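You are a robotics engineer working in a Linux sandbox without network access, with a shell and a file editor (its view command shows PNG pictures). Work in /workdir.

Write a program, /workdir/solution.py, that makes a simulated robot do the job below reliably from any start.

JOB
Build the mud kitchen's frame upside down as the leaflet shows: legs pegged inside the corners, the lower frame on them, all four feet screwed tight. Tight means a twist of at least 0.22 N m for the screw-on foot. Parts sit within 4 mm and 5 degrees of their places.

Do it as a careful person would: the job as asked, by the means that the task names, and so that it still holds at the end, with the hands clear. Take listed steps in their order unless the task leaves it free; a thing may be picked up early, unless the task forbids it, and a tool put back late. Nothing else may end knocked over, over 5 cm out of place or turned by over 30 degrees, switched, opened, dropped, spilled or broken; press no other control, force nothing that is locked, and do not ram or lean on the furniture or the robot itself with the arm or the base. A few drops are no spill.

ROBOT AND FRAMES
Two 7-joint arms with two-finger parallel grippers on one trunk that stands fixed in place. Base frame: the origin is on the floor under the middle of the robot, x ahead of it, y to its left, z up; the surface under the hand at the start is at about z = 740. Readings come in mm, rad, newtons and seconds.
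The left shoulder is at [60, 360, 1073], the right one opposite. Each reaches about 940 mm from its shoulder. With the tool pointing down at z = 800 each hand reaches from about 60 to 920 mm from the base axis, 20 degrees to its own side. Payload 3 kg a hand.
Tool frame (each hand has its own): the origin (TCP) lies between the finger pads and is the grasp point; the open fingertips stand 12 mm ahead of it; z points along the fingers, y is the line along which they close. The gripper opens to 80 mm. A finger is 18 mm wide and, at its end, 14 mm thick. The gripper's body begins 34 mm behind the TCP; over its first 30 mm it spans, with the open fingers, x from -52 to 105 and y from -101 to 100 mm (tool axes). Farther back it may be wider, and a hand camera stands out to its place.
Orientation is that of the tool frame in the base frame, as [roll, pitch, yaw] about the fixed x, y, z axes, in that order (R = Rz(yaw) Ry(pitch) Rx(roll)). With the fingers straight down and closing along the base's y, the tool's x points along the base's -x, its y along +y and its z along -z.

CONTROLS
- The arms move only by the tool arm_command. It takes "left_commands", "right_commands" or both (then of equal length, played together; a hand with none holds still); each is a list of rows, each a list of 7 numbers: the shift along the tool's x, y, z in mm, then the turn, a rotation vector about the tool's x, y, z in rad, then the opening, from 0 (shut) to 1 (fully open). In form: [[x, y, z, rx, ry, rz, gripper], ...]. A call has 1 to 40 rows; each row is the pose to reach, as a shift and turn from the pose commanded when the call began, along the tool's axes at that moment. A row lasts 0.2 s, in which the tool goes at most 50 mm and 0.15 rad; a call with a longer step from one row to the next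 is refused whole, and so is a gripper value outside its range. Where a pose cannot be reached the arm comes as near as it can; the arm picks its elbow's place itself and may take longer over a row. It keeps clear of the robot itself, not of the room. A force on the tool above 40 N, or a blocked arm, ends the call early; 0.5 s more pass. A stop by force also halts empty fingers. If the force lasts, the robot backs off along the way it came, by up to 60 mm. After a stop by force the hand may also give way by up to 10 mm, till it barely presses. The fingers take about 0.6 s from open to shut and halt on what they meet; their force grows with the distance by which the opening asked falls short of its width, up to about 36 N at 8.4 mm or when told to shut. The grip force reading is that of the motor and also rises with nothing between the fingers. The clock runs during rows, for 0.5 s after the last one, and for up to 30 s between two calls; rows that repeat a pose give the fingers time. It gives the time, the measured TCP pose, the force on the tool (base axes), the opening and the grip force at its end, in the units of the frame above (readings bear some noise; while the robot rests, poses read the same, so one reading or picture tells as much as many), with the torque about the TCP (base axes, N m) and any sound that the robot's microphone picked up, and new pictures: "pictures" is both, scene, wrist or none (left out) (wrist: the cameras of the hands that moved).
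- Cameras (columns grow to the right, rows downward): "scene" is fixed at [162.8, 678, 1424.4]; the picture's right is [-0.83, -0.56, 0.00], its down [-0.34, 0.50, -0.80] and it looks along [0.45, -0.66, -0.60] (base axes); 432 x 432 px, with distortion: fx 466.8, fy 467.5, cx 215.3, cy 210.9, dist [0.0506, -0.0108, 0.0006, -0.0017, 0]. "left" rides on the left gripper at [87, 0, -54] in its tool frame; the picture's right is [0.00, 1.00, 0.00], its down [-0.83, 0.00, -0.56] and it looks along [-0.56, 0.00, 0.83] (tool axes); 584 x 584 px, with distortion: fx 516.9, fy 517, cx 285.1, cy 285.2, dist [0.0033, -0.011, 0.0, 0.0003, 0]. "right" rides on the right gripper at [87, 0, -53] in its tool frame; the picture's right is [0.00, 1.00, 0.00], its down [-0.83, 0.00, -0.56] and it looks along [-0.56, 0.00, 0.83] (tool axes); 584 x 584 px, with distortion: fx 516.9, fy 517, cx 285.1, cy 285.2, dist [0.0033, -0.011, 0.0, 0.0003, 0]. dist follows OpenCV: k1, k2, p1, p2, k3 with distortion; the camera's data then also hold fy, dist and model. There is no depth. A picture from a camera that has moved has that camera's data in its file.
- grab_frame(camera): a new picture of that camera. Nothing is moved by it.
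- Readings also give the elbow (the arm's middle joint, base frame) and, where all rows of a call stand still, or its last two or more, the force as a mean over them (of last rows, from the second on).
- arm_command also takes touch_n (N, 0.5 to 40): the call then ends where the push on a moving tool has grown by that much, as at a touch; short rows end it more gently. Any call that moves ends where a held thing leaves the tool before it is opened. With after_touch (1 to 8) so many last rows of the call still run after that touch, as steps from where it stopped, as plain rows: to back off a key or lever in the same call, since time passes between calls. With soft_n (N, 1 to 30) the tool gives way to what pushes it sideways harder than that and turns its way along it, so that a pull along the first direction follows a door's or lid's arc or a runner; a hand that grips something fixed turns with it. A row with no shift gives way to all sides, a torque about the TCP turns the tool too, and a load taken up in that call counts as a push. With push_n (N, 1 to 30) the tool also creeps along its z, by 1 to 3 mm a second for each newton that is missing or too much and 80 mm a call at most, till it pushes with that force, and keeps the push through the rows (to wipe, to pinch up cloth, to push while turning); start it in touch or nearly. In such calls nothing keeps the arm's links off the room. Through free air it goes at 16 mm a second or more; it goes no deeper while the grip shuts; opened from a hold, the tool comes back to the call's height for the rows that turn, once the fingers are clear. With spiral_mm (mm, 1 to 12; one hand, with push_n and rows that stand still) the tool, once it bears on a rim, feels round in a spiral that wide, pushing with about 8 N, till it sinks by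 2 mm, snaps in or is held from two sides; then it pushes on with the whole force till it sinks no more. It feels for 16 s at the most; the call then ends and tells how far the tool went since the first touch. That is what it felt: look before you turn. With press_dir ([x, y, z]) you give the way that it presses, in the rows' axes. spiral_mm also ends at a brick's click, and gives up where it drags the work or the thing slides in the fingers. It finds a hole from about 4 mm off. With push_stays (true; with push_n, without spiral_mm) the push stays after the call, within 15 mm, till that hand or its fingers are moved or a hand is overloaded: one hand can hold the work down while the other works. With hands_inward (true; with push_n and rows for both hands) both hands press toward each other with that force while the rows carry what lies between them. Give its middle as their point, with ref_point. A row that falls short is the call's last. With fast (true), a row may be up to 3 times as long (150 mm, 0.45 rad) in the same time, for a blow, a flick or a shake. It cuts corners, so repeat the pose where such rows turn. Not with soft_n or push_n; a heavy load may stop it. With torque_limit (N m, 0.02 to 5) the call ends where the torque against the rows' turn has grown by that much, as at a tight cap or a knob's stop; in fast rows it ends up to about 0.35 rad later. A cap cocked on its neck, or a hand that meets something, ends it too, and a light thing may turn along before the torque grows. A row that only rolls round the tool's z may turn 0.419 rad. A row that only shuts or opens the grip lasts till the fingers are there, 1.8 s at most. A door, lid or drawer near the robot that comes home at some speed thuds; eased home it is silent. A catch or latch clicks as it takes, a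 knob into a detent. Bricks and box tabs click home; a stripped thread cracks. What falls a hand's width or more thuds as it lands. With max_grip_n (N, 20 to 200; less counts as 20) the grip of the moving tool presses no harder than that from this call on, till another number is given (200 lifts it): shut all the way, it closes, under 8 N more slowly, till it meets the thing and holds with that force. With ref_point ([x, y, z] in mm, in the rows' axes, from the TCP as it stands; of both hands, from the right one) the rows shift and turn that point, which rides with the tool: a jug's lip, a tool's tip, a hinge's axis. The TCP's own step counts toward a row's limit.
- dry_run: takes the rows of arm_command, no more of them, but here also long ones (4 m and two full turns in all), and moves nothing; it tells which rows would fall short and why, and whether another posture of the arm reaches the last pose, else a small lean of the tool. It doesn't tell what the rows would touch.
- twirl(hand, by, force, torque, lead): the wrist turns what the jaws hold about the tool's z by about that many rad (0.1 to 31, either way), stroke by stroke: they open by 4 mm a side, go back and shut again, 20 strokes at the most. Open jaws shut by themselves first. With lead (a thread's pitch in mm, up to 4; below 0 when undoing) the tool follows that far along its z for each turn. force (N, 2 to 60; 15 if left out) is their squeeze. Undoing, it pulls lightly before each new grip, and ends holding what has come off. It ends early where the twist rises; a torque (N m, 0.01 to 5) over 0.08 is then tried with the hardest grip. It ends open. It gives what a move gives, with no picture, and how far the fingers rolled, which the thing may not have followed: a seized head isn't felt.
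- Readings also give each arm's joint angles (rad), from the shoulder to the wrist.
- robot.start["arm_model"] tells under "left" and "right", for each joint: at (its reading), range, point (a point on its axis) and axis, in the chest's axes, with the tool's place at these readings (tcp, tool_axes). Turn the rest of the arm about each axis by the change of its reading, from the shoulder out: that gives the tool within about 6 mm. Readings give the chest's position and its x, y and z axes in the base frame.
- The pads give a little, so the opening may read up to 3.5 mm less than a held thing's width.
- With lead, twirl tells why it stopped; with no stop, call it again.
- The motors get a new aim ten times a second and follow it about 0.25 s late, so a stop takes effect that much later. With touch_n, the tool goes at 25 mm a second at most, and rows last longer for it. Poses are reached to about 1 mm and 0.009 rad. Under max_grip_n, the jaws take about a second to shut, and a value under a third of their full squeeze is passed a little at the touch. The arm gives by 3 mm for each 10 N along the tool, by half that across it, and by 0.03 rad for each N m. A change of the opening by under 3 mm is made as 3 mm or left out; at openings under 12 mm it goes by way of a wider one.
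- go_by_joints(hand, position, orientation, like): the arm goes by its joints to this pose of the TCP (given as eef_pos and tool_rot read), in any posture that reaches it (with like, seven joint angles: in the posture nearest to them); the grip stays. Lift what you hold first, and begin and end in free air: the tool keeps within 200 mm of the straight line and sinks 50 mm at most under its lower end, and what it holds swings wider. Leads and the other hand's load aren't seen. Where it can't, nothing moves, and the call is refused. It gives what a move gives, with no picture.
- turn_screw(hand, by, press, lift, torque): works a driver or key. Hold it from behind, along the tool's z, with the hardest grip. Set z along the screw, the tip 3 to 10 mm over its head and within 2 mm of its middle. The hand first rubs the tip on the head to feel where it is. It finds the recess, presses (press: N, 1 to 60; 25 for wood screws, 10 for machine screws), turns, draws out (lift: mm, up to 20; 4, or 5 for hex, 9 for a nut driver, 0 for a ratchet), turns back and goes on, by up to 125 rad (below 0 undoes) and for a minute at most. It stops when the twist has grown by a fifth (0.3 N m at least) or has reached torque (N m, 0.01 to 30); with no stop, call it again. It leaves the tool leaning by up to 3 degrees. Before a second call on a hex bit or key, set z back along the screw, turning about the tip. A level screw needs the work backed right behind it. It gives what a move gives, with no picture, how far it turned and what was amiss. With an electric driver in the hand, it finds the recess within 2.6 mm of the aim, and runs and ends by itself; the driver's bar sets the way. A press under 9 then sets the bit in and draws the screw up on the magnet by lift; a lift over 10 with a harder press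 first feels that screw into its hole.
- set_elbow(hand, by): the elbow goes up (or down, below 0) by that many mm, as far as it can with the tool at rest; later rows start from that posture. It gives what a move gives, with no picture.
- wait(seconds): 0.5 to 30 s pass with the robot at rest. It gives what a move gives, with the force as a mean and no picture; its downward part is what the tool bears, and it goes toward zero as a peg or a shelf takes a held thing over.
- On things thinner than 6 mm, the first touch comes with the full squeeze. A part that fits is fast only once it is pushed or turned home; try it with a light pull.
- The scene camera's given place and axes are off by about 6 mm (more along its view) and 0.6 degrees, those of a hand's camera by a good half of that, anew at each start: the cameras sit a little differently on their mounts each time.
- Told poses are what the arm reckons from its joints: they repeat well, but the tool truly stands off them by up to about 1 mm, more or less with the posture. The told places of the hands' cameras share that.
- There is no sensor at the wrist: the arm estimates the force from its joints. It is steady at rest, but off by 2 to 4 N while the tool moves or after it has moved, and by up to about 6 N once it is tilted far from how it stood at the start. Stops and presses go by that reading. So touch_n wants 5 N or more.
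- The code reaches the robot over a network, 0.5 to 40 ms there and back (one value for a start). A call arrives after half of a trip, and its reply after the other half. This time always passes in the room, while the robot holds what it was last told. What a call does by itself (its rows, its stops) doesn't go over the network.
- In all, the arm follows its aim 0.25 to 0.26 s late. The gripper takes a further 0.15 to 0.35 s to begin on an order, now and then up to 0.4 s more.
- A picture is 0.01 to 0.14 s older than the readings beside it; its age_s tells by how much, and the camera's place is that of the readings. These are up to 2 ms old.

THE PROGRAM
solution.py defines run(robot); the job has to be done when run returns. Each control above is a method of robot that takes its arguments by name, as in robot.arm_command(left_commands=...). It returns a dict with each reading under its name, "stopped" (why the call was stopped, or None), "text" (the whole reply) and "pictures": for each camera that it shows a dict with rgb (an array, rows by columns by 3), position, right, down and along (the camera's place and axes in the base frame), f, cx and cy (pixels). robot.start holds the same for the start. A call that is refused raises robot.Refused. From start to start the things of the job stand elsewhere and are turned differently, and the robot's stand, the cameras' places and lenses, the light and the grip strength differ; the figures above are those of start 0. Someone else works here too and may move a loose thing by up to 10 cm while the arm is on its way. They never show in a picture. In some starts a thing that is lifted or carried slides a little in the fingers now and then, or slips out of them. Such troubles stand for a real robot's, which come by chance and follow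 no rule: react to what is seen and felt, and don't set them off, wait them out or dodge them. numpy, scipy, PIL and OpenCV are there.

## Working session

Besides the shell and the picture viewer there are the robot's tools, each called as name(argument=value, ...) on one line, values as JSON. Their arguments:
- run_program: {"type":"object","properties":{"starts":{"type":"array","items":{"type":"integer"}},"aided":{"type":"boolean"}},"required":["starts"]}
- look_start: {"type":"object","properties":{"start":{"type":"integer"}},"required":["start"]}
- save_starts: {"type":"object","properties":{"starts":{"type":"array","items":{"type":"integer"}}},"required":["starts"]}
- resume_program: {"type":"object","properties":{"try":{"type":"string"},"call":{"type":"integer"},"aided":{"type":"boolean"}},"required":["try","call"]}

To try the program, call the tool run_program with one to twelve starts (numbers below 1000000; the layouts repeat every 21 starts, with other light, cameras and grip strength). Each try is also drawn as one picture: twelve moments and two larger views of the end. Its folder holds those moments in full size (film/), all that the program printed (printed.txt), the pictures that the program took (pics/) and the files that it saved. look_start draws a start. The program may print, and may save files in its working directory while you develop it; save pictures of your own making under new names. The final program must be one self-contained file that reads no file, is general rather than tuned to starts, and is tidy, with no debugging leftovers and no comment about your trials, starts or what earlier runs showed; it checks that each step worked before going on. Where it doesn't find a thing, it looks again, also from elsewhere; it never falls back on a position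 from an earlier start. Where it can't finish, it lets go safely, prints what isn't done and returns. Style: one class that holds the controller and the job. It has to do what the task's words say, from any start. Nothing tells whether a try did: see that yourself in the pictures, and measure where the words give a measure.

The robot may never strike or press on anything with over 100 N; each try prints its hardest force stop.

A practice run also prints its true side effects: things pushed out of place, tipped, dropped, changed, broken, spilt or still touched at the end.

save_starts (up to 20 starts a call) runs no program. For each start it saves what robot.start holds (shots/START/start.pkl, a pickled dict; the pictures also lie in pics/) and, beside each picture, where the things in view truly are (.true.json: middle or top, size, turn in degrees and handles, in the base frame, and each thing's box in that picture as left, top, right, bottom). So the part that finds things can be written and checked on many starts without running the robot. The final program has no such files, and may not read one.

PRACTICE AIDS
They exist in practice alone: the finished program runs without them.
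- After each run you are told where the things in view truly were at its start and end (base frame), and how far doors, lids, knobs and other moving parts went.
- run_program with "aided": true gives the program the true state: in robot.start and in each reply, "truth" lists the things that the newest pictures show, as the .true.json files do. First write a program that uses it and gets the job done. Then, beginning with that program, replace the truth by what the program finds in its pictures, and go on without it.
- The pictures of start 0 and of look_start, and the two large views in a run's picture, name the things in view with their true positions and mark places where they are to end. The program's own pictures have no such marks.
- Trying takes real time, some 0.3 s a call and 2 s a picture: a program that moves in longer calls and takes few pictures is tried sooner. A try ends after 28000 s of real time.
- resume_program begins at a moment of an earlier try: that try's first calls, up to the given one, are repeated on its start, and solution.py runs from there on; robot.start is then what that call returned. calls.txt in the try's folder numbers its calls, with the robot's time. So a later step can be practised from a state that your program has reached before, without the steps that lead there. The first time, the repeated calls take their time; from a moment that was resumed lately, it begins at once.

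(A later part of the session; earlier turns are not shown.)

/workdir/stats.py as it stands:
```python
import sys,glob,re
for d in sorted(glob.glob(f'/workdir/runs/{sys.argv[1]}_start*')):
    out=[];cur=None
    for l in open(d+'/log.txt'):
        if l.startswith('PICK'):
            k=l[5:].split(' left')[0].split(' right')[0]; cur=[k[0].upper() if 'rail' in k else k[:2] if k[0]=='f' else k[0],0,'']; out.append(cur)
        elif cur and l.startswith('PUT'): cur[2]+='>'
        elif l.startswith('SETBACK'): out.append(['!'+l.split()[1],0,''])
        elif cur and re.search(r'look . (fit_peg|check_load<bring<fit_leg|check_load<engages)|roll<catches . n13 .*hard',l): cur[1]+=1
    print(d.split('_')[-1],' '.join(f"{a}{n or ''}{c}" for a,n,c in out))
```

```bash
cd /workdir; cat dev.py pk.py; cat kin.py; cat kin.sh; ls runs | tail -20; ls shots | head -50; cat solution.py | tail -50
```

```text
import glob,pickle,json,numpy as np,cv2,sys,time
np.set_printoptions(precision=2,suppress=True,linewidth=160)
def draw(J,view,parts,scale=2,others=None,reach=2):
    im=cv2.resize(view.rgb[:,:,::-1],None,fx=scale,fy=scale,interpolation=cv2.INTER_CUBIC)
    for part in parts:
        m=J.match_edges(view,part,reach,others)
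        if not len(m.points): continue
        w,e=J.edge_errors(m); px=J.project(view,w)[0]
        for q,ee,ww in zip(px,e,m.weight):
            c=(255,0,0) if ww<.1 else (0,255,0) if abs(ee)<.6 else (0,255,255) if abs(ee)<1.2 else (0,0,255)
            q=((q+.5)*scale-.5)*16
            cv2.circle(im,(int(q[0]),int(q[1])),int(14*max(1,scale*.6)),c,-1,cv2.LINE_AA,4)
    return im
def grid(ims,out,cols=3):
    ims=list(ims)
    while len(ims)%cols: ims.append(np.zeros_like(ims[0]))
    cv2.imwrite(out,np.vstack([np.hstack(ims[i:i+cols]) for i in range(0,len(ims),cols)]))
def load_src(): 
    return ''.join(open(f).read() for f in sorted(glob.glob('/workdir/src/*.py')))
def offline(start=0):
    return Builder(Record(start=pickle.load(open(f'/workdir/shots/{start}/start.pkl','rb'))))
def load_view(j,path):
    rec,parts,mount=pload(path)
    v=Record(**rec); v.rgb=cv2.imdecode(v.rgb,1); v.image=cv2.GaussianBlur(v.rgb,(0,0),.6); v.labels=None
    j.parts=[Record(**p) for p in parts]; j.mount=mount
    return v

def survey_dir(s): return [d for d in sorted(glob.glob(f'/workdir/runs/0[12][019]_start{s}')) if int(d.split('/')[-1][:3]) in (19,20,21)][0]
def survey(s):
    j=offline(s); d=survey_dir(s)
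    views=[load_view(j,f) for f in sorted(glob.glob(d+'/v*.pkl'))]
    j.parts=[]; j.mount={h:np.zeros(6) for h in HANDS}
    return j,views,pickle.load(open(d+'/truth.pkl','rb'))[0]
def found(s):
    j=offline(s); j.parts,j.mount,j.table_top,off,j.table_tint=pload(f'/workdir/tmp/found{s}.pkl'); j.unseen=NOTHING; return j
def plan_map(j,extra=(),k=.28,title=''):
    im=np.full((int(900*k),int(1600*k),3),40,np.uint8)
    def poly(P,c,fill=True):
        q=cv2.convexHull(np.c_[(750-P[:,1])*k,(1230-P[:,0])*k].round().astype(np.int32))
        cv2.fillConvexPoly(im,q,c) if fill else cv2.polylines(im,[q],True,c,1)
    poly(j.table_top.corners,(70,110,70))
    col={'frame':(90,150,200),'leg':(0,255,255),'peg':(0,0,255),'foot':(0,0,0),'leaflet':(220,220,220)}
    for p in j.parts:
        for so in (SHAPES[p.kind].solids if p.kind=='peg' else [SHAPES[p.kind].bounds]): poly(so.corners@p.R.T+p.p,col.get(p.kind,(160,210,240)))
    for p in extra: poly(SHAPES[p.kind].bounds.corners@p.R.T+p.p,(255,0,255),False)
    cv2.putText(im,title,(3,18),0,.55,(255,255,255),1)
    return im
exec(open('/workdir/pk.py').read())
import pickle,types
class _U(pickle.Unpickler):
    def find_class(s,m,n): return Record if n in('SimpleNamespace','Record') else super().find_class(m,n)
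class _P(pickle.Pickler):
    def reducer_override(s,o): return (types.SimpleNamespace,(),vars(o)) if isinstance(o,types.SimpleNamespace) else NotImplemented
def pload(f): return _U(open(f,'rb')).load()
def pdump(o,f):
    with open(f,'wb') as h: _P(h).dump(o)
# planner-only dry simulation: moves succeed, pictures are skipped
exec(open('/workdir/dev.py').read()); exec(load_src())
import re,traceback
class Kin(Builder):
    log=''
    def follow(s,hand,places,turns,**o):
        s.rowsn+=len(places); sl=s.posture(hand,places,turns).slack.min()
        if sl<-3: s.log+=f' [slack {sl:.0f} {s.doing} {places[s.posture(hand,places,turns).slack.argmin()].round()} {s.posture(hand,places[-1],turns[-1]).twist:.1f} '+[x.name for x in traceback.extract_stack() if x.name in('push_peg','bring','hover','look_at','fit_peg','pick','put_down')][-1]+']'
        n=dict(s.now); n[hand+'_eef_pos']=places[-1]; n[hand+'_tool_rot']=Rotation.from_matrix(turns[-1]).as_euler('xyz'); n['stopped']=None
        n[hand+'_grip_width']=s.opening[hand] or (GRASPS[s.attempt[0].kind].width if s.attempt else 0); s.take(n)
        if o.get('touch_n') in (5,6) and s.doing=='foot': return 'touch'
    def go(s,hand,p,R):
        s.goal=(hand,p,R); super().go(hand,p,R)
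    def rehearse(s,g):
        c=super().rehearse(g); s.log+=f'{c},'; return c
    def look(s,h): s.looks+=1
    def recheck(s,*a): pass
    def see_frame(s,*a): pass
    def fit(s,parts,*a,**k):
        for p in parts: p.quality=1
    def roll(s,*a,**k): pass
    def stud_tip(s,v,e): return e
    def tighten(s,hand,seat): s.shift(hand,50*Z)
    def pick(s,part,way):
        s.doing=part.kind; s.log+=f' {way.hand[0].upper()}{part.kind[:3]}'; s.src=part.p; tilt=np.degrees(np.arccos(np.clip(-(part.R@way.R)[2,2],-1,1)))
        if tilt>1 and part.kind!='peg': s.log+='/%.0f'%tilt
        super().pick(part,way)
    def put_down(s,h,spot): s.log+='(%.0f,%.0f>%.0f,%.0f)'%(*s.src[:2]/10,*spot.p[:2]/10); super().put_down(h,spot)
for st in map(int,sys.argv[1:] if __name__=="__main__" else []):
    j=found(st); j.__class__=Kin; j.frame=j.of_kind('frame')[0]; t0=time.time(); j.rowsn=j.looks=0; j.doing=''
    try:
        for h in sorted(HANDS,key=lambda h:-abs(j.tool(h)[0][1]))*2: j.go_home(h)
        j.choose_work_pose()
        for k in range(45):
            if not j.next_step(): break
    except Setback as e:
        j.log+=f' !!! {e} '+'>'.join(f.name for f in traceback.extract_tb(e.__traceback__)[2:])
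        j.robot=None; j.now={k:v for k,v in j.now.items() if k!='pictures'}; pdump(vars(j),f'/workdir/tmp/kin{st}.pkl')
    j.log=re.sub(r'( [LR](peg|lon|sho)){8}',' ..',j.log)
    print(st,j.log,f'| {j.rowsn*.2:.0f}s {j.looks}pics cpu{time.time()-t0:.0f}',flush=True)
export OMP_NUM_THREADS=1 OPENBLAS_NUM_THREADS=1; (python3 kin.py 0 1 2 3 4 5 6 7 8 9 > tmp/o1 2>&1 &  python3 kin.py 10 11 12 13 14 15 16 17 18 19 > tmp/o2 2>&1; wait); cat tmp/o1 tmp/o2
021_start15
021_start16
021_start17
021_start18
021_start19
022_start0
022_start11
022_start5
023_start1
023_start2
023_start3
023_start4
023_start6
023_start7
023_start8
023_start9
024_start7
025_start7
026_start7
027_start7
0
1
10
11
12
13
14
15
16
17
18
19
2
3
4
5
6
7
8
9
import numpy as np
np.set_printoptions(precision=2,suppress=True,linewidth=170)
class E:
    def __init__(s,robot,h): s.r=robot; s.h=h; s.now=robot.start; s.S={'left':-1,'right':1}[h]
    def say(s,tag,r):
        s.now=r; h=s.h
        print(tag,'p',r[h+'_eef_pos'],'F',r[h+'_contact_force'],'T',r[h+'_ft_torque'],'w',r[h+'_grip_width'],(r['stopped'] or '')[:50],r.get('heard',''))
        return r['stopped']
    def cmd(s,tag,rows,**k): return s.say(tag,s.r.arm_command(**{s.h+'_commands':rows},**k))
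    def roll(s,tag,a,g,z=0,step=.41,**k):
        n=int(abs(a)/step)+1; return s.cmd(tag,[[0,0,z*(i+1)/n,0,0,a*(i+1)/n,g/80] for i in range(n)],**k)
    def q(s): return s.S*s.now[s.h+'_joint angles'][6]
    def z(s): return s.now[s.h+'_eef_pos'][2]
    def down(s,tag,d,g,n=1,**k): return s.cmd(tag,[[0,0,d*(i+1)/n,0,0,0,g/80] for i in range(n)],**k)
    def truth(s):
        r=s.r.grab_frame(camera=s.h); p=s.now[s.h+'_eef_pos']
        t=min((t for t in r['truth'] if 'foot' in t['name']),key=lambda t:np.linalg.norm(np.subtract(t['centre'],p)))
        print('    TRUTH',t['centre'],t['yaw'],t['tilt'])
def run(robot):
    e=E(robot,'left')
    def yaws():
        r=robot.grab_frame(camera='left'); p=e.now['left_eef_pos']
        f=min((t for t in r['truth'] if 'foot' in t['name']),key=lambda t:np.linalg.norm(np.subtract(t['centre'],p)))
        l=min((t for t in r['truth'] if 'leg' in t['name']),key=lambda t:np.linalg.norm(np.subtract(t['centre'],p)))
        print('     YAW foot',f['yaw'],'leg',l['yaw'],l['centre'],'rel',f['yaw']-l['yaw'],'tool %.1f'%np.degrees(e.now['left_tool_rot'][2]))
    e.roll('back',-1.9-e.q(),0)
    q0=e.q()
    e.down('press',e.z()-960.0,0,2)
    e.roll('roll',5.3,0,1.05)
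    e.down('open',0,45)
    for k in range(6):
        e.roll('back',q0-e.q(),45,0)
        e.down('shut',0,0,max_grip_n=20)
        e.roll('roll',5.3,0,1.05); 
        e.down('open',0,45)
    e.roll('back',q0-e.q(),45,0)
    e.down('shut',0,0,max_grip_n=200); yaws()
    r=robot.twirl(hand='left',by=6.,lead=1.25,force=20,torque=.38); print(r['fingers rolled'],r['strokes'],r['clock'],r['stopped']); e.say('twirl',r); yaws()
    e.down('shut',0,0,max_grip_n=200); yaws()
    for k in range(16):
        e.roll('step',.04,0); 
        if k%2: yaws()
    for k in range(24):
        e.roll('undo',-.04,0); 
        if k%2: yaws()
    e.roll('undo',-.6,0); yaws()
    for k in range(30):
        e.roll('redo',.06,0); 
        if k%2: yaws()
```

```bash
cd /workdir; python3 stats.py 023; for d in runs/023_start*; do echo $d; grep -h SETBACK $d/log.txt; tail -3 $d/printed.txt; done; ls runs/023_start7 | head -20
```

```text
start1 l> p> fo> fo> l> L> l> l> fo> fr> S> !196 S> !247 S> !298 S> !349 S> !400 S> !451 S !502
start2 l> fo> fo> fo> fr> l2 l1 l1 l1 p1 p9> !285 p2 p1 p1 L2 L !440 L !487 !589 !687 !785 !849
start3 fo> fo> l> l> fr> l1 l1 l1 l1 p1 p1 p1 p> !260 p6 !363 p1 L2 L2 S2 S2 fo fo fo fo !867 !965 !1063 !1161 !1259
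start4 l> S> !58 S> !109 S> fo> fr> l1 l1 l1 l1 p1 p1 p1 p1 L2 L2 S2 S2 fo fo> !650 fo> !795 fo fo fo> !1074 fo
start6 fo> l> fo> fr !86 fr> fo> l1 l1 l1 l1 p1 p1 p1 p1 !327 L2 L2 S2 S3 fo fo fo fo
start7 l> fo> fo> l> fo> fr> l1 l1 l1 l1 p1 p1 p1 p1 L2 L2 S2 S2 fo fo> !524 fo> !669 fo fo fo
start8 fo> l> fo> fr> fo> l1 l1 l1 l1 p1 p !213 p1 p1 p1 L4 L2 S2 S2 fo fo> !609 fo fo fo> !863 fo> !974 fo> !1119 fo> !1264 fo !1409
start9 p> fo> fo> fo> l !104 l> fo> l1 l1 l1 l1 p1 p1 p1 p1 L2 L2 S2 S2 fo fo fo fo> !732 fo
runs/023_start1
SETBACK 196 the short rail sits badly in the fingers relocate>pick>pick>check_load
SETBACK 247 the short rail sits badly in the fingers relocate>pick>pick>check_load
SETBACK 298 the short rail sits badly in the fingers relocate>pick>pick>check_load
SETBACK 349 the short rail sits badly in the fingers relocate>pick>pick>check_load
SETBACK 400 the short rail sits badly in the fingers relocate>pick>pick>check_load
SETBACK 451 the short rail sits badly in the fingers relocate>pick>pick>check_load
SETBACK 502 the short rail sits badly in the fingers relocate>pick>pick>check_load
setback: the short rail sits badly in the fingers
setback: the short rail sits badly in the fingers
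seated 0 clock 786 real 907
runs/023_start2
SETBACK 285 the peg doesn't find its hole fit_next>fit_peg
SETBACK 440 the long rail isn't where it was fit_next>pick>pick>recheck
SETBACK 487 the long rail isn't between the fingers as it should be fit_next>fit_rail>bring>go>check_grip
SETBACK 589 a long rail is missing fit_next
SETBACK 687 a long rail is missing fit_next
SETBACK 785 a long rail is missing fit_next
SETBACK 849 no long rail can be taken fit_next
setback: a long rail is missing
setback: no long rail can be taken
seated 9 clock 1344 real 1319
runs/023_start3
SETBACK 260 the left hand didn't get through fit_next>fit_peg>bring>go
SETBACK 363 the frame isn't where it was fit_next>inspect>inspect>see_frame
SETBACK 867 a foot is missing fit_next
SETBACK 965 a foot is missing fit_next
SETBACK 1063 a foot is missing fit_next
SETBACK 1161 a foot is missing fit_next
SETBACK 1259 a foot is missing fit_next
setback: a foot is missing
setback: a foot is missing
seated 15 clock 1996 real 2259
runs/023_start4
SETBACK 58 the short rail sits badly in the fingers relocate>pick>pick>check_load
SETBACK 109 the short rail sits badly in the fingers relocate>pick>pick>check_load
SETBACK 650 the foot doesn't catch on its stud fit_next>fit_foot
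SETBACK 795 the foot doesn't catch on its stud fit_next>fit_foot
SETBACK 1074 the foot doesn't catch on its stud fit_next>fit_foot
setback: the foot doesn't catch on its stud
setback: the foot doesn't catch on its stud
seated 16 clock 1993 real 3080
runs/023_start6
SETBACK 86 the frame isn't between the fingers as it should be relocate>pick>pick>check_load>check_grip
SETBACK 327 the right hand didn't get a view fit_next>look_at
setback: the frame isn't between the fingers as it should be
setback: the right hand didn't get a view
seated 16 clock 1443 real 2271
runs/023_start7
SETBACK 524 the foot doesn't catch on its stud fit_next>fit_foot
SETBACK 669 the foot doesn't catch on its stud fit_next>fit_foot
setback: the foot doesn't catch on its stud
setback: the foot doesn't catch on its stud
seated 16 clock 1877 real 2712
runs/023_start8
SETBACK 213 the peg isn't between the fingers as it should be fit_next>pick>pick>check_grip
SETBACK 609 the foot doesn't catch on its stud fit_next>fit_foot
SETBACK 863 the foot doesn't catch on its stud fit_next>fit_foot
SETBACK 974 the foot doesn't catch on its stud fit_next>fit_foot
SETBACK 1119 the foot doesn't catch on its stud fit_next>fit_foot
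SETBACK 1264 the foot doesn't catch on its stud fit_next>fit_foot
SETBACK 1409 the foot doesn't catch on its stud fit_next>fit_foot
setback: the foot doesn't catch on its stud
setback: the foot doesn't catch on its stud
seated 15 clock 2072 real 2919
runs/023_start9
SETBACK 104 the leg isn't between the fingers as it should be relocate>pick>pick>check_load>check_grip
SETBACK 732 the foot doesn't catch on its stud fit_next>fit_foot
setback: the leg isn't between the fingers as it should be
setback: the foot doesn't catch on its stud
seated 16 clock 1538 real 2175
calls.txt
film
film.png
log.txt
pics
printed.txt
s0034.pkl
s0049.pkl
s0065.pkl
s0080.pkl
s0096.pkl
s0111.pkl
s0127.pkl
s0145.pkl
s0164.pkl
s0182.pkl
s0200.pkl
s0224.pkl
s0247.pkl
s0271.pkl
```

```bash
cd /workdir; grep -B22 -A8 "SETBACK 487" runs/023_start2/log.txt | cut -c1-220; echo; grep -B14 -A8 "SETBACK 213" runs/023_start8/log.txt | cut -c1-220; echo;  grep -B12 -A6 "SETBACK 104" runs/023_start9/log.txt | cut -c1-220; echo; grep -B12 -A6 "SETBACK 86" runs/023_start6/log.txt | cut -c1-220
```

```text
 #472 look r survey<build<run
 #473 666s survey<build r n5 p[651.0, -649.3, 1200.8] F[-0.2, -1.4, 1.3] w80.0   
 #474 look r survey<build<run
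 #475 669s survey<build r n7 p[401.1, -600.7, 1201.2] F[-0.2, -0.6, 0.8] w80.0   
 #476 look r survey<build<run
STATE 476
 #477 674s look_at<fit_next l n12 p[535.0, 133.8, 1133.3] F[-1.9, -0.5, -2.0] w80.0   
 #478 look l look_at<fit_next<next_step
    fit frame [623.28  83.11 739.83] d[1.76 0.63 0.02] r[-0.   -0.    0.07] q0.95 n278
PICK long rail left [671.48 523.15 748.47] tilt 0 ease 30
 #479 678s go<hover l n13 p[782.0, 532.8, 863.5] F[-0.3, 0.2, -1.4] w41.9   
 #480 look l hover<pick<pick
    fit long rail [671.6  523.28 748.5 ] d[0.12 0.13 0.03] r[-0.    0.   -0.02] q0.99 n189
 #481 680s go<pick l n2 p[758.4, 530.7, 794.6] F[-0.9, 0.5, -0.6] w41.9   
 #482 681s pick<pick l n2 p[758.1, 531.6, 773.7] F[-1.7, 0.5, 0.1] w41.9   
 #483 682s pick<pick l n2 p[758.2, 530.5, 754.4] F[-0.1, -0.4, -0.4] w41.9 {'touch_n': 12}  
 #484 684s set_jaws<pick l n1 p[758.1, 530.8, 754.3] F[0.2, -0.2, -0.3] w29.4 {'max_grip_n': 200}  
 #485 685s pick<pick l n3 p[757.5, 531.0, 785.6] F[-1.3, 1.2, -2.0] w29.4   
 #486 look l check_load<pick<pick
    fit long rail [671.25 522.99 780.18] d[ 0.25 -0.3   0.12] r[-0.02 -0.08 -0.19] q0.83 n69
    fit long rail [671.3  522.96 781.78] d[ 0.29 -0.33  1.71] r[-0.25  0.54 -0.17] q0.90 n72
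 #487 687s go<bring l n17 p[758.5, 531.4, 920.9] F[-0.9, -0.6, -0.9] w0.0  STOP row 4 (left hand): the held thing left the tool; the commanded pose is now the measured one 
SETBACK 487 the long rail isn't between the fingers as it should be fit_next>fit_rail>bring>go>check_grip
STATE 487
 #488 688s set_jaws<free_hands l n1 p[758.5, 531.3, 921.1] F[-0.6, -0.4, -1.0] w12.1   
 #489 689s free_hands<build l n3 p[758.8, 531.8, 961.8] F[-0.9, -0.6, -3.4] w12.1   
 #490 690s free_hands<build l n2 p[758.6, 530.1, 1038.8] F[1.2, 1.2, -1.7] w12.1   
 #491 694s go_home<survey l n18 p[398.9, 600.2, 1199.8] F[-1.2, 0.5, -0.2] w12.1   
 #492 698s survey<build l n16 p[546.9, -51.8, 1199.1] F[-0.8, 0.2, -1.9] w79.7   
 #493 look l survey<build<run
 #494 700s survey<build l n6 p[350.1, 49.8, 1199.8] F[0.6, 0.1, -1.4] w79.7   

    fit peg [ 479.38 -157.33  779.83] d[-1.11 -0.25  0.06] r[ 0.08 -0.03 -0.04] q0.48 n27
    fit peg [ 478.16 -163.7   779.71] d[-1.23 -0.73 -0.06] r[ 0.02 -0.02  0.04] q0.27 n19
    fit peg [ 477.17 -169.1   779.66] d[-0.96  0.76 -0.11] r[-0.01 -0.02  0.03] q0.19 n14
    fit peg [ 474.73 -184.33  779.66] d[-1.21 -2.67 -0.11] r[-0.14  0.03  0.14] q0.20 n21
INSPECT peg [-180.    88.5   40. ] [-0.45  1.04  0.06] [-0.01 -0.09 -0.04] 0.48214285714285715
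STATE 207
PICK peg right [ 574.47 -251.11  750.72] tilt 14 ease 21
 #208 347s go<hover r n20 p[565.0, -319.0, 858.4] F[0.8, 2.5, 2.0] w42.0   
 #209 look r hover<pick<pick
    fit peg [ 575.16 -248.54  750.75] d[0.69 2.57 0.02] r[ 0.01 -0.   -0.04] q0.98 n153
 #210 348s go<pick r n2 p[571.1, -273.1, 795.3] F[1.3, 0.2, 4.3] w42.0   
 #211 349s pick<pick r n1 p[573.2, -269.6, 776.4] F[0.0, 2.3, 1.6] w42.0   
 #212 351s pick<pick r n2 p[573.1, -264.2, 757.6] F[1.7, 1.5, 2.2] w42.0 {'touch_n': 12}  
 #213 352s set_jaws<pick r n1 p[573.1, -264.6, 757.5] F[1.0, 1.0, 2.2] w0.0 {'max_grip_n': 200}  
SETBACK 213 the peg isn't between the fingers as it should be fit_next>pick>pick>check_grip
STATE 213
 #214 354s set_jaws<free_hands r n1 p[573.1, -264.6, 757.5] F[1.1, 0.9, 2.3] w12.1   
 #215 355s free_hands<build r n2 p[571.4, -274.6, 796.0] F[0.9, 1.2, 2.8] w12.1   
 #216 356s free_hands<build r n6 p[572.3, -264.1, 1041.0] F[-0.3, 1.6, 1.1] w12.1   
 #217 359s go_home<survey r n10 p[400.7, -602.1, 1200.0] F[0.1, 2.4, 1.2] w12.1   
 #218 364s survey<build l n16 p[549.2, -48.1, 1200.1] F[-2.4, 0.4, 2.8] w79.7   
 #219 look l survey<build<run
 #220 366s survey<build l n6 p[349.9, 47.1, 1198.8] F[-1.1, 0.1, 2.5] w79.7   

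 #97 look l hover<put_down<put_down
    fit foot [509.89 360.51 740.  ] d[-0.11  0.51 -0.  ] r[ 0. -0.  0.] q0.89 n78
STATE 97
PICK leg left [625.   247.97 739.9 ] tilt 0 ease 30
 #98 177s go<hover l n23 p[602.4, 255.1, 1017.9] F[0.7, 0.1, -1.2] w50.4   
 #99 look l hover<pick<pick
    fit leg [624.74 248.3  739.91] d[-0.26  0.33  0.  ] r[-0.01 -0.   -0.87] q0.95 n167
 #100 178s go<pick l n2 p[624.8, 247.7, 948.0] F[-0.1, 1.3, 0.6] w50.4   
 #101 179s pick<pick l n2 p[625.3, 247.7, 927.9] F[0.3, 0.0, 0.1] w50.4   
 #102 180s pick<pick l n3 p[625.5, 247.4, 907.6] F[0.8, 0.7, -0.4] w50.4 {'touch_n': 12}  
 #103 181s set_jaws<pick l n1 p[625.5, 247.5, 907.3] F[0.3, 1.1, -0.8] w29.9 {'max_grip_n': 200}  
 #104 182s pick<pick l n3 p[624.9, 247.7, 938.9] F[0.5, 0.8, -1.9] w6.8  STOP row 3 (left hand): the held thing left the tool; the commanded pose is now the measured one 
SETBACK 104 the leg isn't between the fingers as it should be relocate>pick>pick>check_load>check_grip
STATE 104
 #105 183s set_jaws<free_hands l n1 p[624.9, 247.8, 939.0] F[0.5, 0.8, -1.9] w18.7   
 #106 184s free_hands<build l n2 p[624.7, 247.8, 979.1] F[0.4, 1.2, -1.8] w18.7   
 #107 185s free_hands<build l n2 p[625.3, 247.8, 1040.1] F[-0.7, 0.2, -1.2] w18.7   
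 #108 188s go_home<survey l n11 p[398.8, 599.3, 1199.4] F[1.5, 0.1, -0.2] w18.7   
 #109 192s survey<build l n16 p[548.9, -51.6, 1197.0] F[0.3, 1.6, -0.4] w79.9   

 #79 look l hover<put_down<put_down
    fit foot [810.72 420.7  740.01] d[0.72 0.7  0.01] r[-0.  0.  0.] q0.96 n69
STATE 79
PICK frame left [654.33  35.37 739.84] tilt 0 ease 30
 #80 139s go<hover l n12 p[630.4, 42.1, 901.4] F[1.6, -0.3, -0.2] w50.2   
 #81 look l hover<pick<pick
    fit frame [655.31  37.48 739.8 ] d[ 0.98  2.11 -0.04] r[-0.02  0.02  0.15] q0.99 n105
 #82 140s go<pick l n2 p[654.8, 36.9, 832.3] F[0.5, 0.6, -0.8] w50.2   
 #83 141s pick<pick l n2 p[654.4, 37.4, 810.9] F[1.6, 1.2, 0.2] w50.2   
 #84 142s pick<pick l n2 p[654.8, 37.4, 791.7] F[-0.4, 0.9, 0.7] w50.2 {'touch_n': 12}  
 #85 144s set_jaws<pick l n1 p[654.6, 36.5, 791.9] F[0.2, -1.6, -1.7] w16.1 {'max_grip_n': 200}  
 #86 145s pick<pick l n3 p[655.3, 37.8, 824.5] F[0.4, 0.2, 0.0] w0.0  STOP row 3 (left hand): the held thing left the tool; the commanded pose is now the measured one 
SETBACK 86 the frame isn't between the fingers as it should be relocate>pick>pick>check_load>check_grip
STATE 86
 #87 146s set_jaws<free_hands l n1 p[655.4, 37.8, 824.4] F[0.1, 0.4, 0.1] w12.0   
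 #88 147s free_hands<build l n3 p[654.9, 37.9, 864.2] F[2.6, -0.3, -1.2] w12.0   
 #89 149s free_hands<build l n5 p[655.6, 38.0, 1039.7] F[1.0, 0.9, -1.2] w12.0   
 #90 153s go_home<survey l n16 p[399.3, 600.1, 1199.4] F[2.0, -0.6, -0.7] w12.0   
 #91 156s survey<build l n16 p[549.2, -50.8, 1200.7] F[0.1, 1.6, -1.6] w80.1   
```

```bash
cd /workdir; cat runs/027_start7/printed.txt | cut -c1-170 | head -60; cat runs/026_start7/printed.txt | cut -c1-170 | head -90
```

```text
back p [730.7, 125.9, 963.3] F [0.0, 0.6, -1.2] T [0.2, -0.01, -0.15] w 32.4  
press p [731.9, 126.2, 961.2] F [-0.3, 2.2, 3.0] T [-0.03, -0.13, 0.04] w 32.4  
roll p [731.5, 126.6, 960.0] F [1.0, 1.7, 1.9] T [0.18, -0.26, -0.12] w 32.4  
open p [731.1, 125.9, 958.6] F [0.3, -1.2, -0.5] T [0.19, 0.14, -0.16] w 44.6  
back p [731.5, 125.9, 959.1] F [-1.0, -2.5, 0.6] T [0.37, -0.19, -0.09] w 44.6  
shut p [731.6, 125.8, 958.7] F [-0.2, -1.0, 0.2] T [0.36, -0.14, -0.2] w 32.7  
roll p [731.3, 126.1, 957.7] F [-0.7, -0.2, -1.0] T [0.15, -0.19, -0.05] w 32.7  
open p [731.4, 126.2, 957.8] F [0.1, 0.4, -1.0] T [0.19, -0.21, -0.18] w 44.6  
back p [731.1, 125.8, 957.3] F [-0.3, 1.1, -0.5] T [0.0, -0.06, -0.08] w 44.6  
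shut p [731.0, 126.1, 957.8] F [0.3, 0.3, -0.3] T [0.11, 0.0, -0.16] w 32.7  
roll p [731.0, 125.6, 956.6] F [1.0, -1.4, -0.1] T [0.09, -0.29, -0.17] w 32.7  
open p [731.3, 125.9, 956.8] F [-0.8, 0.7, -0.1] T [0.14, -0.12, -0.05] w 44.8  
back p [731.2, 125.7, 956.8] F [2.2, -0.2, 0.3] T [0.21, 0.07, -0.25] w 44.8  
shut p [731.2, 125.8, 956.7] F [0.1, 0.1, -1.3] T [0.24, -0.1, -0.09] w 33.5  
roll p [731.6, 125.8, 955.7] F [-0.5, -0.9, -2.1] T [0.09, -0.21, -0.09] w 33.5  
open p [731.7, 125.8, 955.7] F [-0.3, 0.2, -2.0] T [0.08, -0.21, -0.07] w 44.6  
back p [731.3, 125.8, 956.2] F [-1.0, 0.6, -0.7] T [-0.03, -0.1, -0.29] w 44.6  
shut p [731.4, 125.6, 955.9] F [-0.3, 1.9, -0.2] T [-0.08, -0.03, -0.14] w 33.2  
roll p [731.4, 125.4, 954.7] F [-0.9, 0.6, -2.3] T [-0.01, -0.07, -0.07] w 33.2  
open p [731.6, 125.6, 954.8] F [-1.0, 2.0, -1.7] T [-0.07, -0.13, 0.1] w 45.1  
back p [731.2, 126.2, 954.5] F [0.5, -0.1, 1.4] T [0.22, 0.07, -0.13] w 45.1  
shut p [731.3, 126.3, 954.7] F [0.6, -0.1, -0.1] T [0.16, -0.02, 0.0] w 32.7  
roll p [731.0, 126.2, 953.6] F [-1.2, -1.4, -2.0] T [0.16, -0.22, -0.09] w 32.7  
open p [731.1, 126.2, 953.6] F [-0.6, -0.8, -1.9] T [0.16, -0.24, -0.11] w 44.8  
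back p [731.1, 126.0, 953.4] F [-0.5, 0.6, -0.2] T [-0.05, -0.06, -0.1] w 44.8  
shut p [731.1, 126.1, 953.4] F [-0.1, 0.1, -0.8] T [0.23, -0.15, -0.07] w 33.2  
roll p [731.6, 125.7, 952.3] F [-1.1, -1.4, -0.6] T [0.1, -0.32, 0.01] w 33.2  
open p [731.6, 125.7, 952.3] F [-1.3, -0.4, -0.6] T [0.16, -0.29, 0.02] w 45.1  
back p [731.6, 125.8, 952.5] F [1.4, 0.8, -1.1] T [0.07, -0.1, -0.18] w 45.1  
shut p [731.5, 125.9, 952.1] F [0.1, 0.9, 0.3] T [0.12, -0.04, -0.13] w 33.5  
     YAW foot -44.0 leg -112.0 [732.0, 124.0, 850.0] rel 68.0 tool -91.4
2.496 3 1248.3 the twist at the wrist rose to the torque asked for
twirl p [732.5, 123.8, 951.6] F [0.7, 0.8, -0.7] T [0.15, -0.05, 0.01] w 51.6 the twist at the wrist rose to the torque asked fo 
     YAW foot -130.0 leg -112.0 [732.0, 124.0, 850.0] rel -18.0 tool 115.1
shut p [732.5, 123.8, 951.7] F [0.8, 0.8, -0.8] T [0.14, -0.04, 0.0] w 32.7  
     YAW foot -130.0 leg -112.0 [732.0, 124.0, 850.0] rel -18.0 tool 115.1
step p [732.7, 123.8, 951.6] F [1.5, -0.3, 0.9] T [0.19, 0.09, 0.47] w 32.7  
step p [732.7, 123.7, 951.6] F [0.8, 0.2, 0.7] T [0.16, 0.07, 0.4] w 32.7  
     YAW foot -134.0 leg -113.0 [732.0, 124.0, 850.0] rel -21.0 tool 111.3
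step p [732.8, 123.8, 951.7] F [1.0, 0.7, -1.5] T [0.15, 0.09, 0.28] w 32.7  
step p [732.8, 123.8, 951.7] F [-1.3, -1.9, -1.0] T [0.38, -0.03, 0.3] w 32.4  
     YAW foot -135.0 leg -113.0 [732.0, 124.0, 849.0] rel -22.0 tool 106.8
step p [732.7, 124.3, 951.7] F [-0.8, 0.4, -0.5] T [0.11, -0.21, 0.4] w 32.7  
step p [732.7, 124.3, 951.7] F [-0.6, 0.3, -1.4] T [-0.02, -0.18, 0.47] w 32.7  
     YAW foot -137.0 leg -113.0 [733.0, 124.0, 849.0] rel -24.0 tool 102.6
step p [732.5, 124.5, 951.7] F [1.3, 0.1, -0.9] T [0.2, 0.16, 0.66] w 32.7  
step p [732.6, 124.4, 951.7] F [-0.6, 0.8, 1.5] T [0.03, -0.09, 0.52] w 32.7  
     YAW foot -139.0 leg -113.0 [733.0, 124.0, 849.0] rel -26.0 tool 97.9
step p [732.8, 124.4, 951.7] F [-1.5, 2.5, 1.0] T [0.14, -0.1, 0.53] w 32.9  
step p [732.6, 124.2, 951.7] F [-0.1, 0.4, 0.1] T [0.3, -0.07, 0.55] w 32.9  
     YAW foot -140.0 leg -113.0 [733.0, 124.0, 850.0] rel -27.0 tool 93.4
step p [732.6, 124.3, 951.7] F [0.1, -1.3, 1.3] T [0.33, -0.04, 0.49] w 33.2  
step p [732.6, 124.4, 951.7] F [0.9, 1.3, -1.0] T [0.03, 0.11, 0.51] w 33.2  
     YAW foot -141.0 leg -113.0 [733.0, 124.0, 849.0] rel -28.0 tool 88.7
step p [732.6, 124.2, 951.7] F [1.1, 2.1, -1.0] T [0.2, 0.01, 0.33] w 33.5  
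step p [732.8, 123.9, 951.7] F [-0.7, 1.1, -1.7] T [0.02, -0.07, 0.31] w 33.5  
     YAW foot -141.0 leg -113.0 [733.0, 124.0, 850.0] rel -28.0 tool 83.9
step p [732.9, 124.0, 951.7] F [-0.3, 1.3, -0.3] T [-0.02, -0.26, 0.37] w 33.5  
step p [732.9, 124.1, 951.7] F [-0.9, 1.4, -0.5] T [0.0, -0.08, 0.3] w 33.2  
     YAW foot -141.0 leg -113.0 [733.0, 124.0, 849.0] rel -28.0 tool 79.2
back p [730.7, 125.9, 963.3] F [0.0, 0.6, -1.2] T [0.2, -0.01, -0.15] w 32.4  
press p [731.9, 126.2, 961.2] F [-0.3, 2.2, 3.0] T [-0.03, -0.13, 0.04] w 32.4  
roll p [731.5, 126.6, 960.0] F [1.0, 1.7, 1.9] T [0.18, -0.26, -0.12] w 32.4  
    TRUTH [733.0, 126.0, 955.0] -28.0 0
pull p [731.0, 126.0, 961.9] F [-1.0, -0.1, -4.0] T [0.28, -0.18, -0.04] w 32.4  
    TRUTH [733.0, 126.0, 957.0] -28.0 0
back p [731.6, 126.4, 959.9] F [-0.3, 0.9, -1.0] T [0.15, -0.15, 0.05] w 32.4  
open p [731.4, 125.8, 958.9] F [-3.1, 0.2, 0.0] T [0.28, -0.3, -0.01] w 44.6  
    TRUTH [732.0, 123.0, 955.0] -27.0 1
back p [731.4, 126.0, 959.7] F [-1.8, -0.7, 0.1] T [0.17, -0.19, -0.14] w 44.6  
shut p [731.5, 126.0, 959.6] F [-0.2, 0.2, -1.1] T [0.04, -0.14, -0.13] w 32.7  
roll p [731.4, 126.2, 958.3] F [-0.8, 0.7, 0.5] T [0.07, -0.03, -0.11] w 32.7  
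open p [731.5, 126.2, 958.4] F [-0.7, 0.6, 0.5] T [0.08, -0.04, -0.1] w 44.6  
back p [731.7, 125.7, 958.1] F [0.3, 1.2, 0.2] T [0.19, -0.1, -0.08] w 44.6  
shut p [731.6, 125.8, 957.9] F [1.5, -0.2, -0.4] T [0.12, 0.0, -0.21] w 32.7  
roll p [731.7, 125.8, 956.7] F [-0.7, -1.0, -0.4] T [0.25, -0.12, -0.04] w 32.7  
open p [731.7, 126.0, 956.7] F [-1.1, -0.4, -0.6] T [0.27, -0.13, -0.08] w 44.8  
back p [731.5, 126.2, 957.0] F [-0.2, 0.0, -0.1] T [0.17, -0.02, -0.25] w 44.8  
shut p [731.7, 125.8, 956.8] F [0.2, -0.7, -0.3] T [0.23, -0.01, -0.13] w 33.5  
roll p [731.5, 125.7, 956.1] F [-1.2, 0.3, -0.7] T [0.1, -0.13, 0.0] w 33.5  
open p [731.5, 125.8, 956.1] F [-1.1, 0.5, -0.7] T [0.06, -0.09, 0.01] w 44.6  
back p [731.2, 126.1, 955.7] F [0.0, -1.3, -2.6] T [0.2, -0.08, -0.21] w 44.6  
shut p [731.3, 126.1, 955.8] F [-0.5, 0.1, -1.7] T [0.21, -0.24, 0.02] w 33.2  
roll p [731.3, 126.3, 954.7] F [1.5, -1.4, -1.0] T [0.05, -0.15, -0.02] w 33.2  
open p [731.2, 126.2, 954.8] F [1.2, -1.3, -0.5] T [0.21, -0.08, -0.08] w 45.1  
back p [731.5, 125.9, 954.9] F [0.1, 0.7, -0.6] T [0.09, -0.03, -0.07] w 45.1  
shut p [732.0, 125.9, 954.6] F [-0.2, -0.4, 0.7] T [0.21, -0.01, -0.07] w 32.7  
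roll p [731.3, 125.9, 953.6] F [-1.7, -2.1, -1.5] T [0.24, -0.24, -0.11] w 32.7  
open p [731.3, 125.9, 953.6] F [-1.8, -1.4, -1.5] T [0.21, -0.24, -0.1] w 44.8  
back p [731.1, 124.8, 954.4] F [-1.2, -0.4, -1.8] T [0.13, -0.1, -0.35] w 44.8  
shut p [731.8, 126.0, 953.9] F [-1.2, 0.5, -1.1] T [0.07, -0.15, -0.08] w 32.7  
roll p [731.5, 125.7, 952.7] F [-1.7, -2.3, 1.4] T [0.41, -0.17, 0.07] w 32.7  
open p [731.5, 125.8, 952.7] F [-1.7, -1.5, 1.3] T [0.42, -0.19, 0.05] w 44.8  
    TRUTH [732.0, 125.0, 949.0] -49.0 0
shut p [731.5, 125.7, 952.8] F [-1.7, -1.8, 1.3] T [0.43, -0.18, 0.05] w 32.7  
0.15 1.536 3 1255.3 the twist at the wrist rose to the torque asked for
twirl p [732.8, 124.7, 952.7] F [-0.7, 0.3, -0.6] T [0.01, -0.11, -0.14] w 50.8 the twist at the wrist rose to the torque asked fo 
    TRUTH [733.0, 125.0, 948.0] -144.0 0
shut p [732.8, 124.7, 952.7] F [-0.6, 0.2, -0.4] T [0.01, -0.09, -0.12] w 32.4  
0.22 0.035 2 1269.2 the twist at the wrist rose to the torque asked for
twirl p [732.9, 125.1, 952.7] F [1.0, -0.4, -0.2] T [0.21, -0.02, -0.13] w 51.0 the twist at the wrist rose to the torque asked fo 
    TRUTH [733.0, 125.0, 948.0] -143.0 0
shut p [732.9, 125.1, 952.7] F [1.0, -0.5, -0.1] T [0.22, -0.03, -0.15] w 32.7  
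0.3 0.035 2 1282.3 the twist at the wrist rose to the torque asked for
twirl p [732.9, 125.5, 952.5] F [-1.3, 0.4, 0.0] T [0.12, -0.2, -0.19] w 51.0 the twist at the wrist rose to the torque asked fo 
    TRUTH [733.0, 125.0, 948.0] -147.0 0
shut p [732.9, 125.5, 952.5] F [-1.4, 0.5, 0.0] T [0.11, -0.22, -0.18] w 32.9  
0.38 0.017 2 1295.9 the twist at the wrist rose to the torque asked for
twirl p [732.9, 125.6, 952.4] F [-1.7, 2.0, -1.0] T [-0.12, -0.28, -0.17] w 50.5 the twist at the wrist rose to the torque asked fo 
    TRUTH [733.0, 125.0, 948.0] -143.0 0
shut p [732.7, 126.0, 952.1] F [-2.1, 2.1, -1.1] T [-0.11, -0.3, -0.18] w 33.5  
0.5 2.182 5 1333.0 the twist at the wrist rose to the torque asked for
twirl p [733.1, 123.5, 952.2] F [0.0, 0.1, -0.6] T [0.17, -0.05, -0.23] w 51.6 the twist at the wrist rose to the torque asked fo 
    TRUTH [732.0, 125.0, 948.0] -151.0 0
shut p [733.0, 123.5, 952.2] F [-0.3, 0.1, -0.7] T [0.21, -0.08, -0.23] w 32.4  
0.65 3.211 3 1367.6 the grip shut on nothing
twirl p [732.1, 126.2, 951.8] F [-2.1, -0.2, -1.6] T [0.34, -0.14, -0.01] w 0.0 the grip shut on nothing 
    TRUTH [754.0, 113.0, 948.0] -159.0 0
shut p [732.0, 126.2, 951.8] F [-2.1, -0.1, -1.6] T [0.33, -0.13, -0.01] w 0.0  
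0.8 0.0 0 1370.5 the jaws are shut, and hold nothing
twirl p [732.1, 126.2, 951.8] F [-2.2, -0.1, -1.7] T [0.34, -0.15, -0.02] w 0.0 the jaws are shut, and hold nothing 
    TRUTH [754.0, 113.0, 948.0] -159.0 0
shut p [732.0, 126.2, 951.8] F [-2.2, -0.1, -1.6] T [0.33, -0.14, -0.02] w 0.0  
1.2 0.0 0 1373.3 the jaws are shut, and hold nothing
twirl p [732.0, 126.2, 951.8] F [-2.0, -0.1, -1.7] T [0.32, -0.13, 0.0] w 0.0 the jaws are shut, and hold nothing 
    TRUTH [754.0, 113.0, 948.0] -159.0 0
shut p [732.0, 126.2, 951.8] F [-2.1, -0.1, -1.6] T [0.32, -0.15, -0.01] w 0.0  
2 0.0 0 1376.1 the jaws are shut, and hold nothing
twirl p [732.0, 126.2, 951.8] F [-2.1, -0.1, -1.7] T [0.32, -0.13, 0.0] w 0.0 the jaws are shut, and hold nothing 
    TRUTH [754.0, 113.0, 948.0] -159.0 0
```

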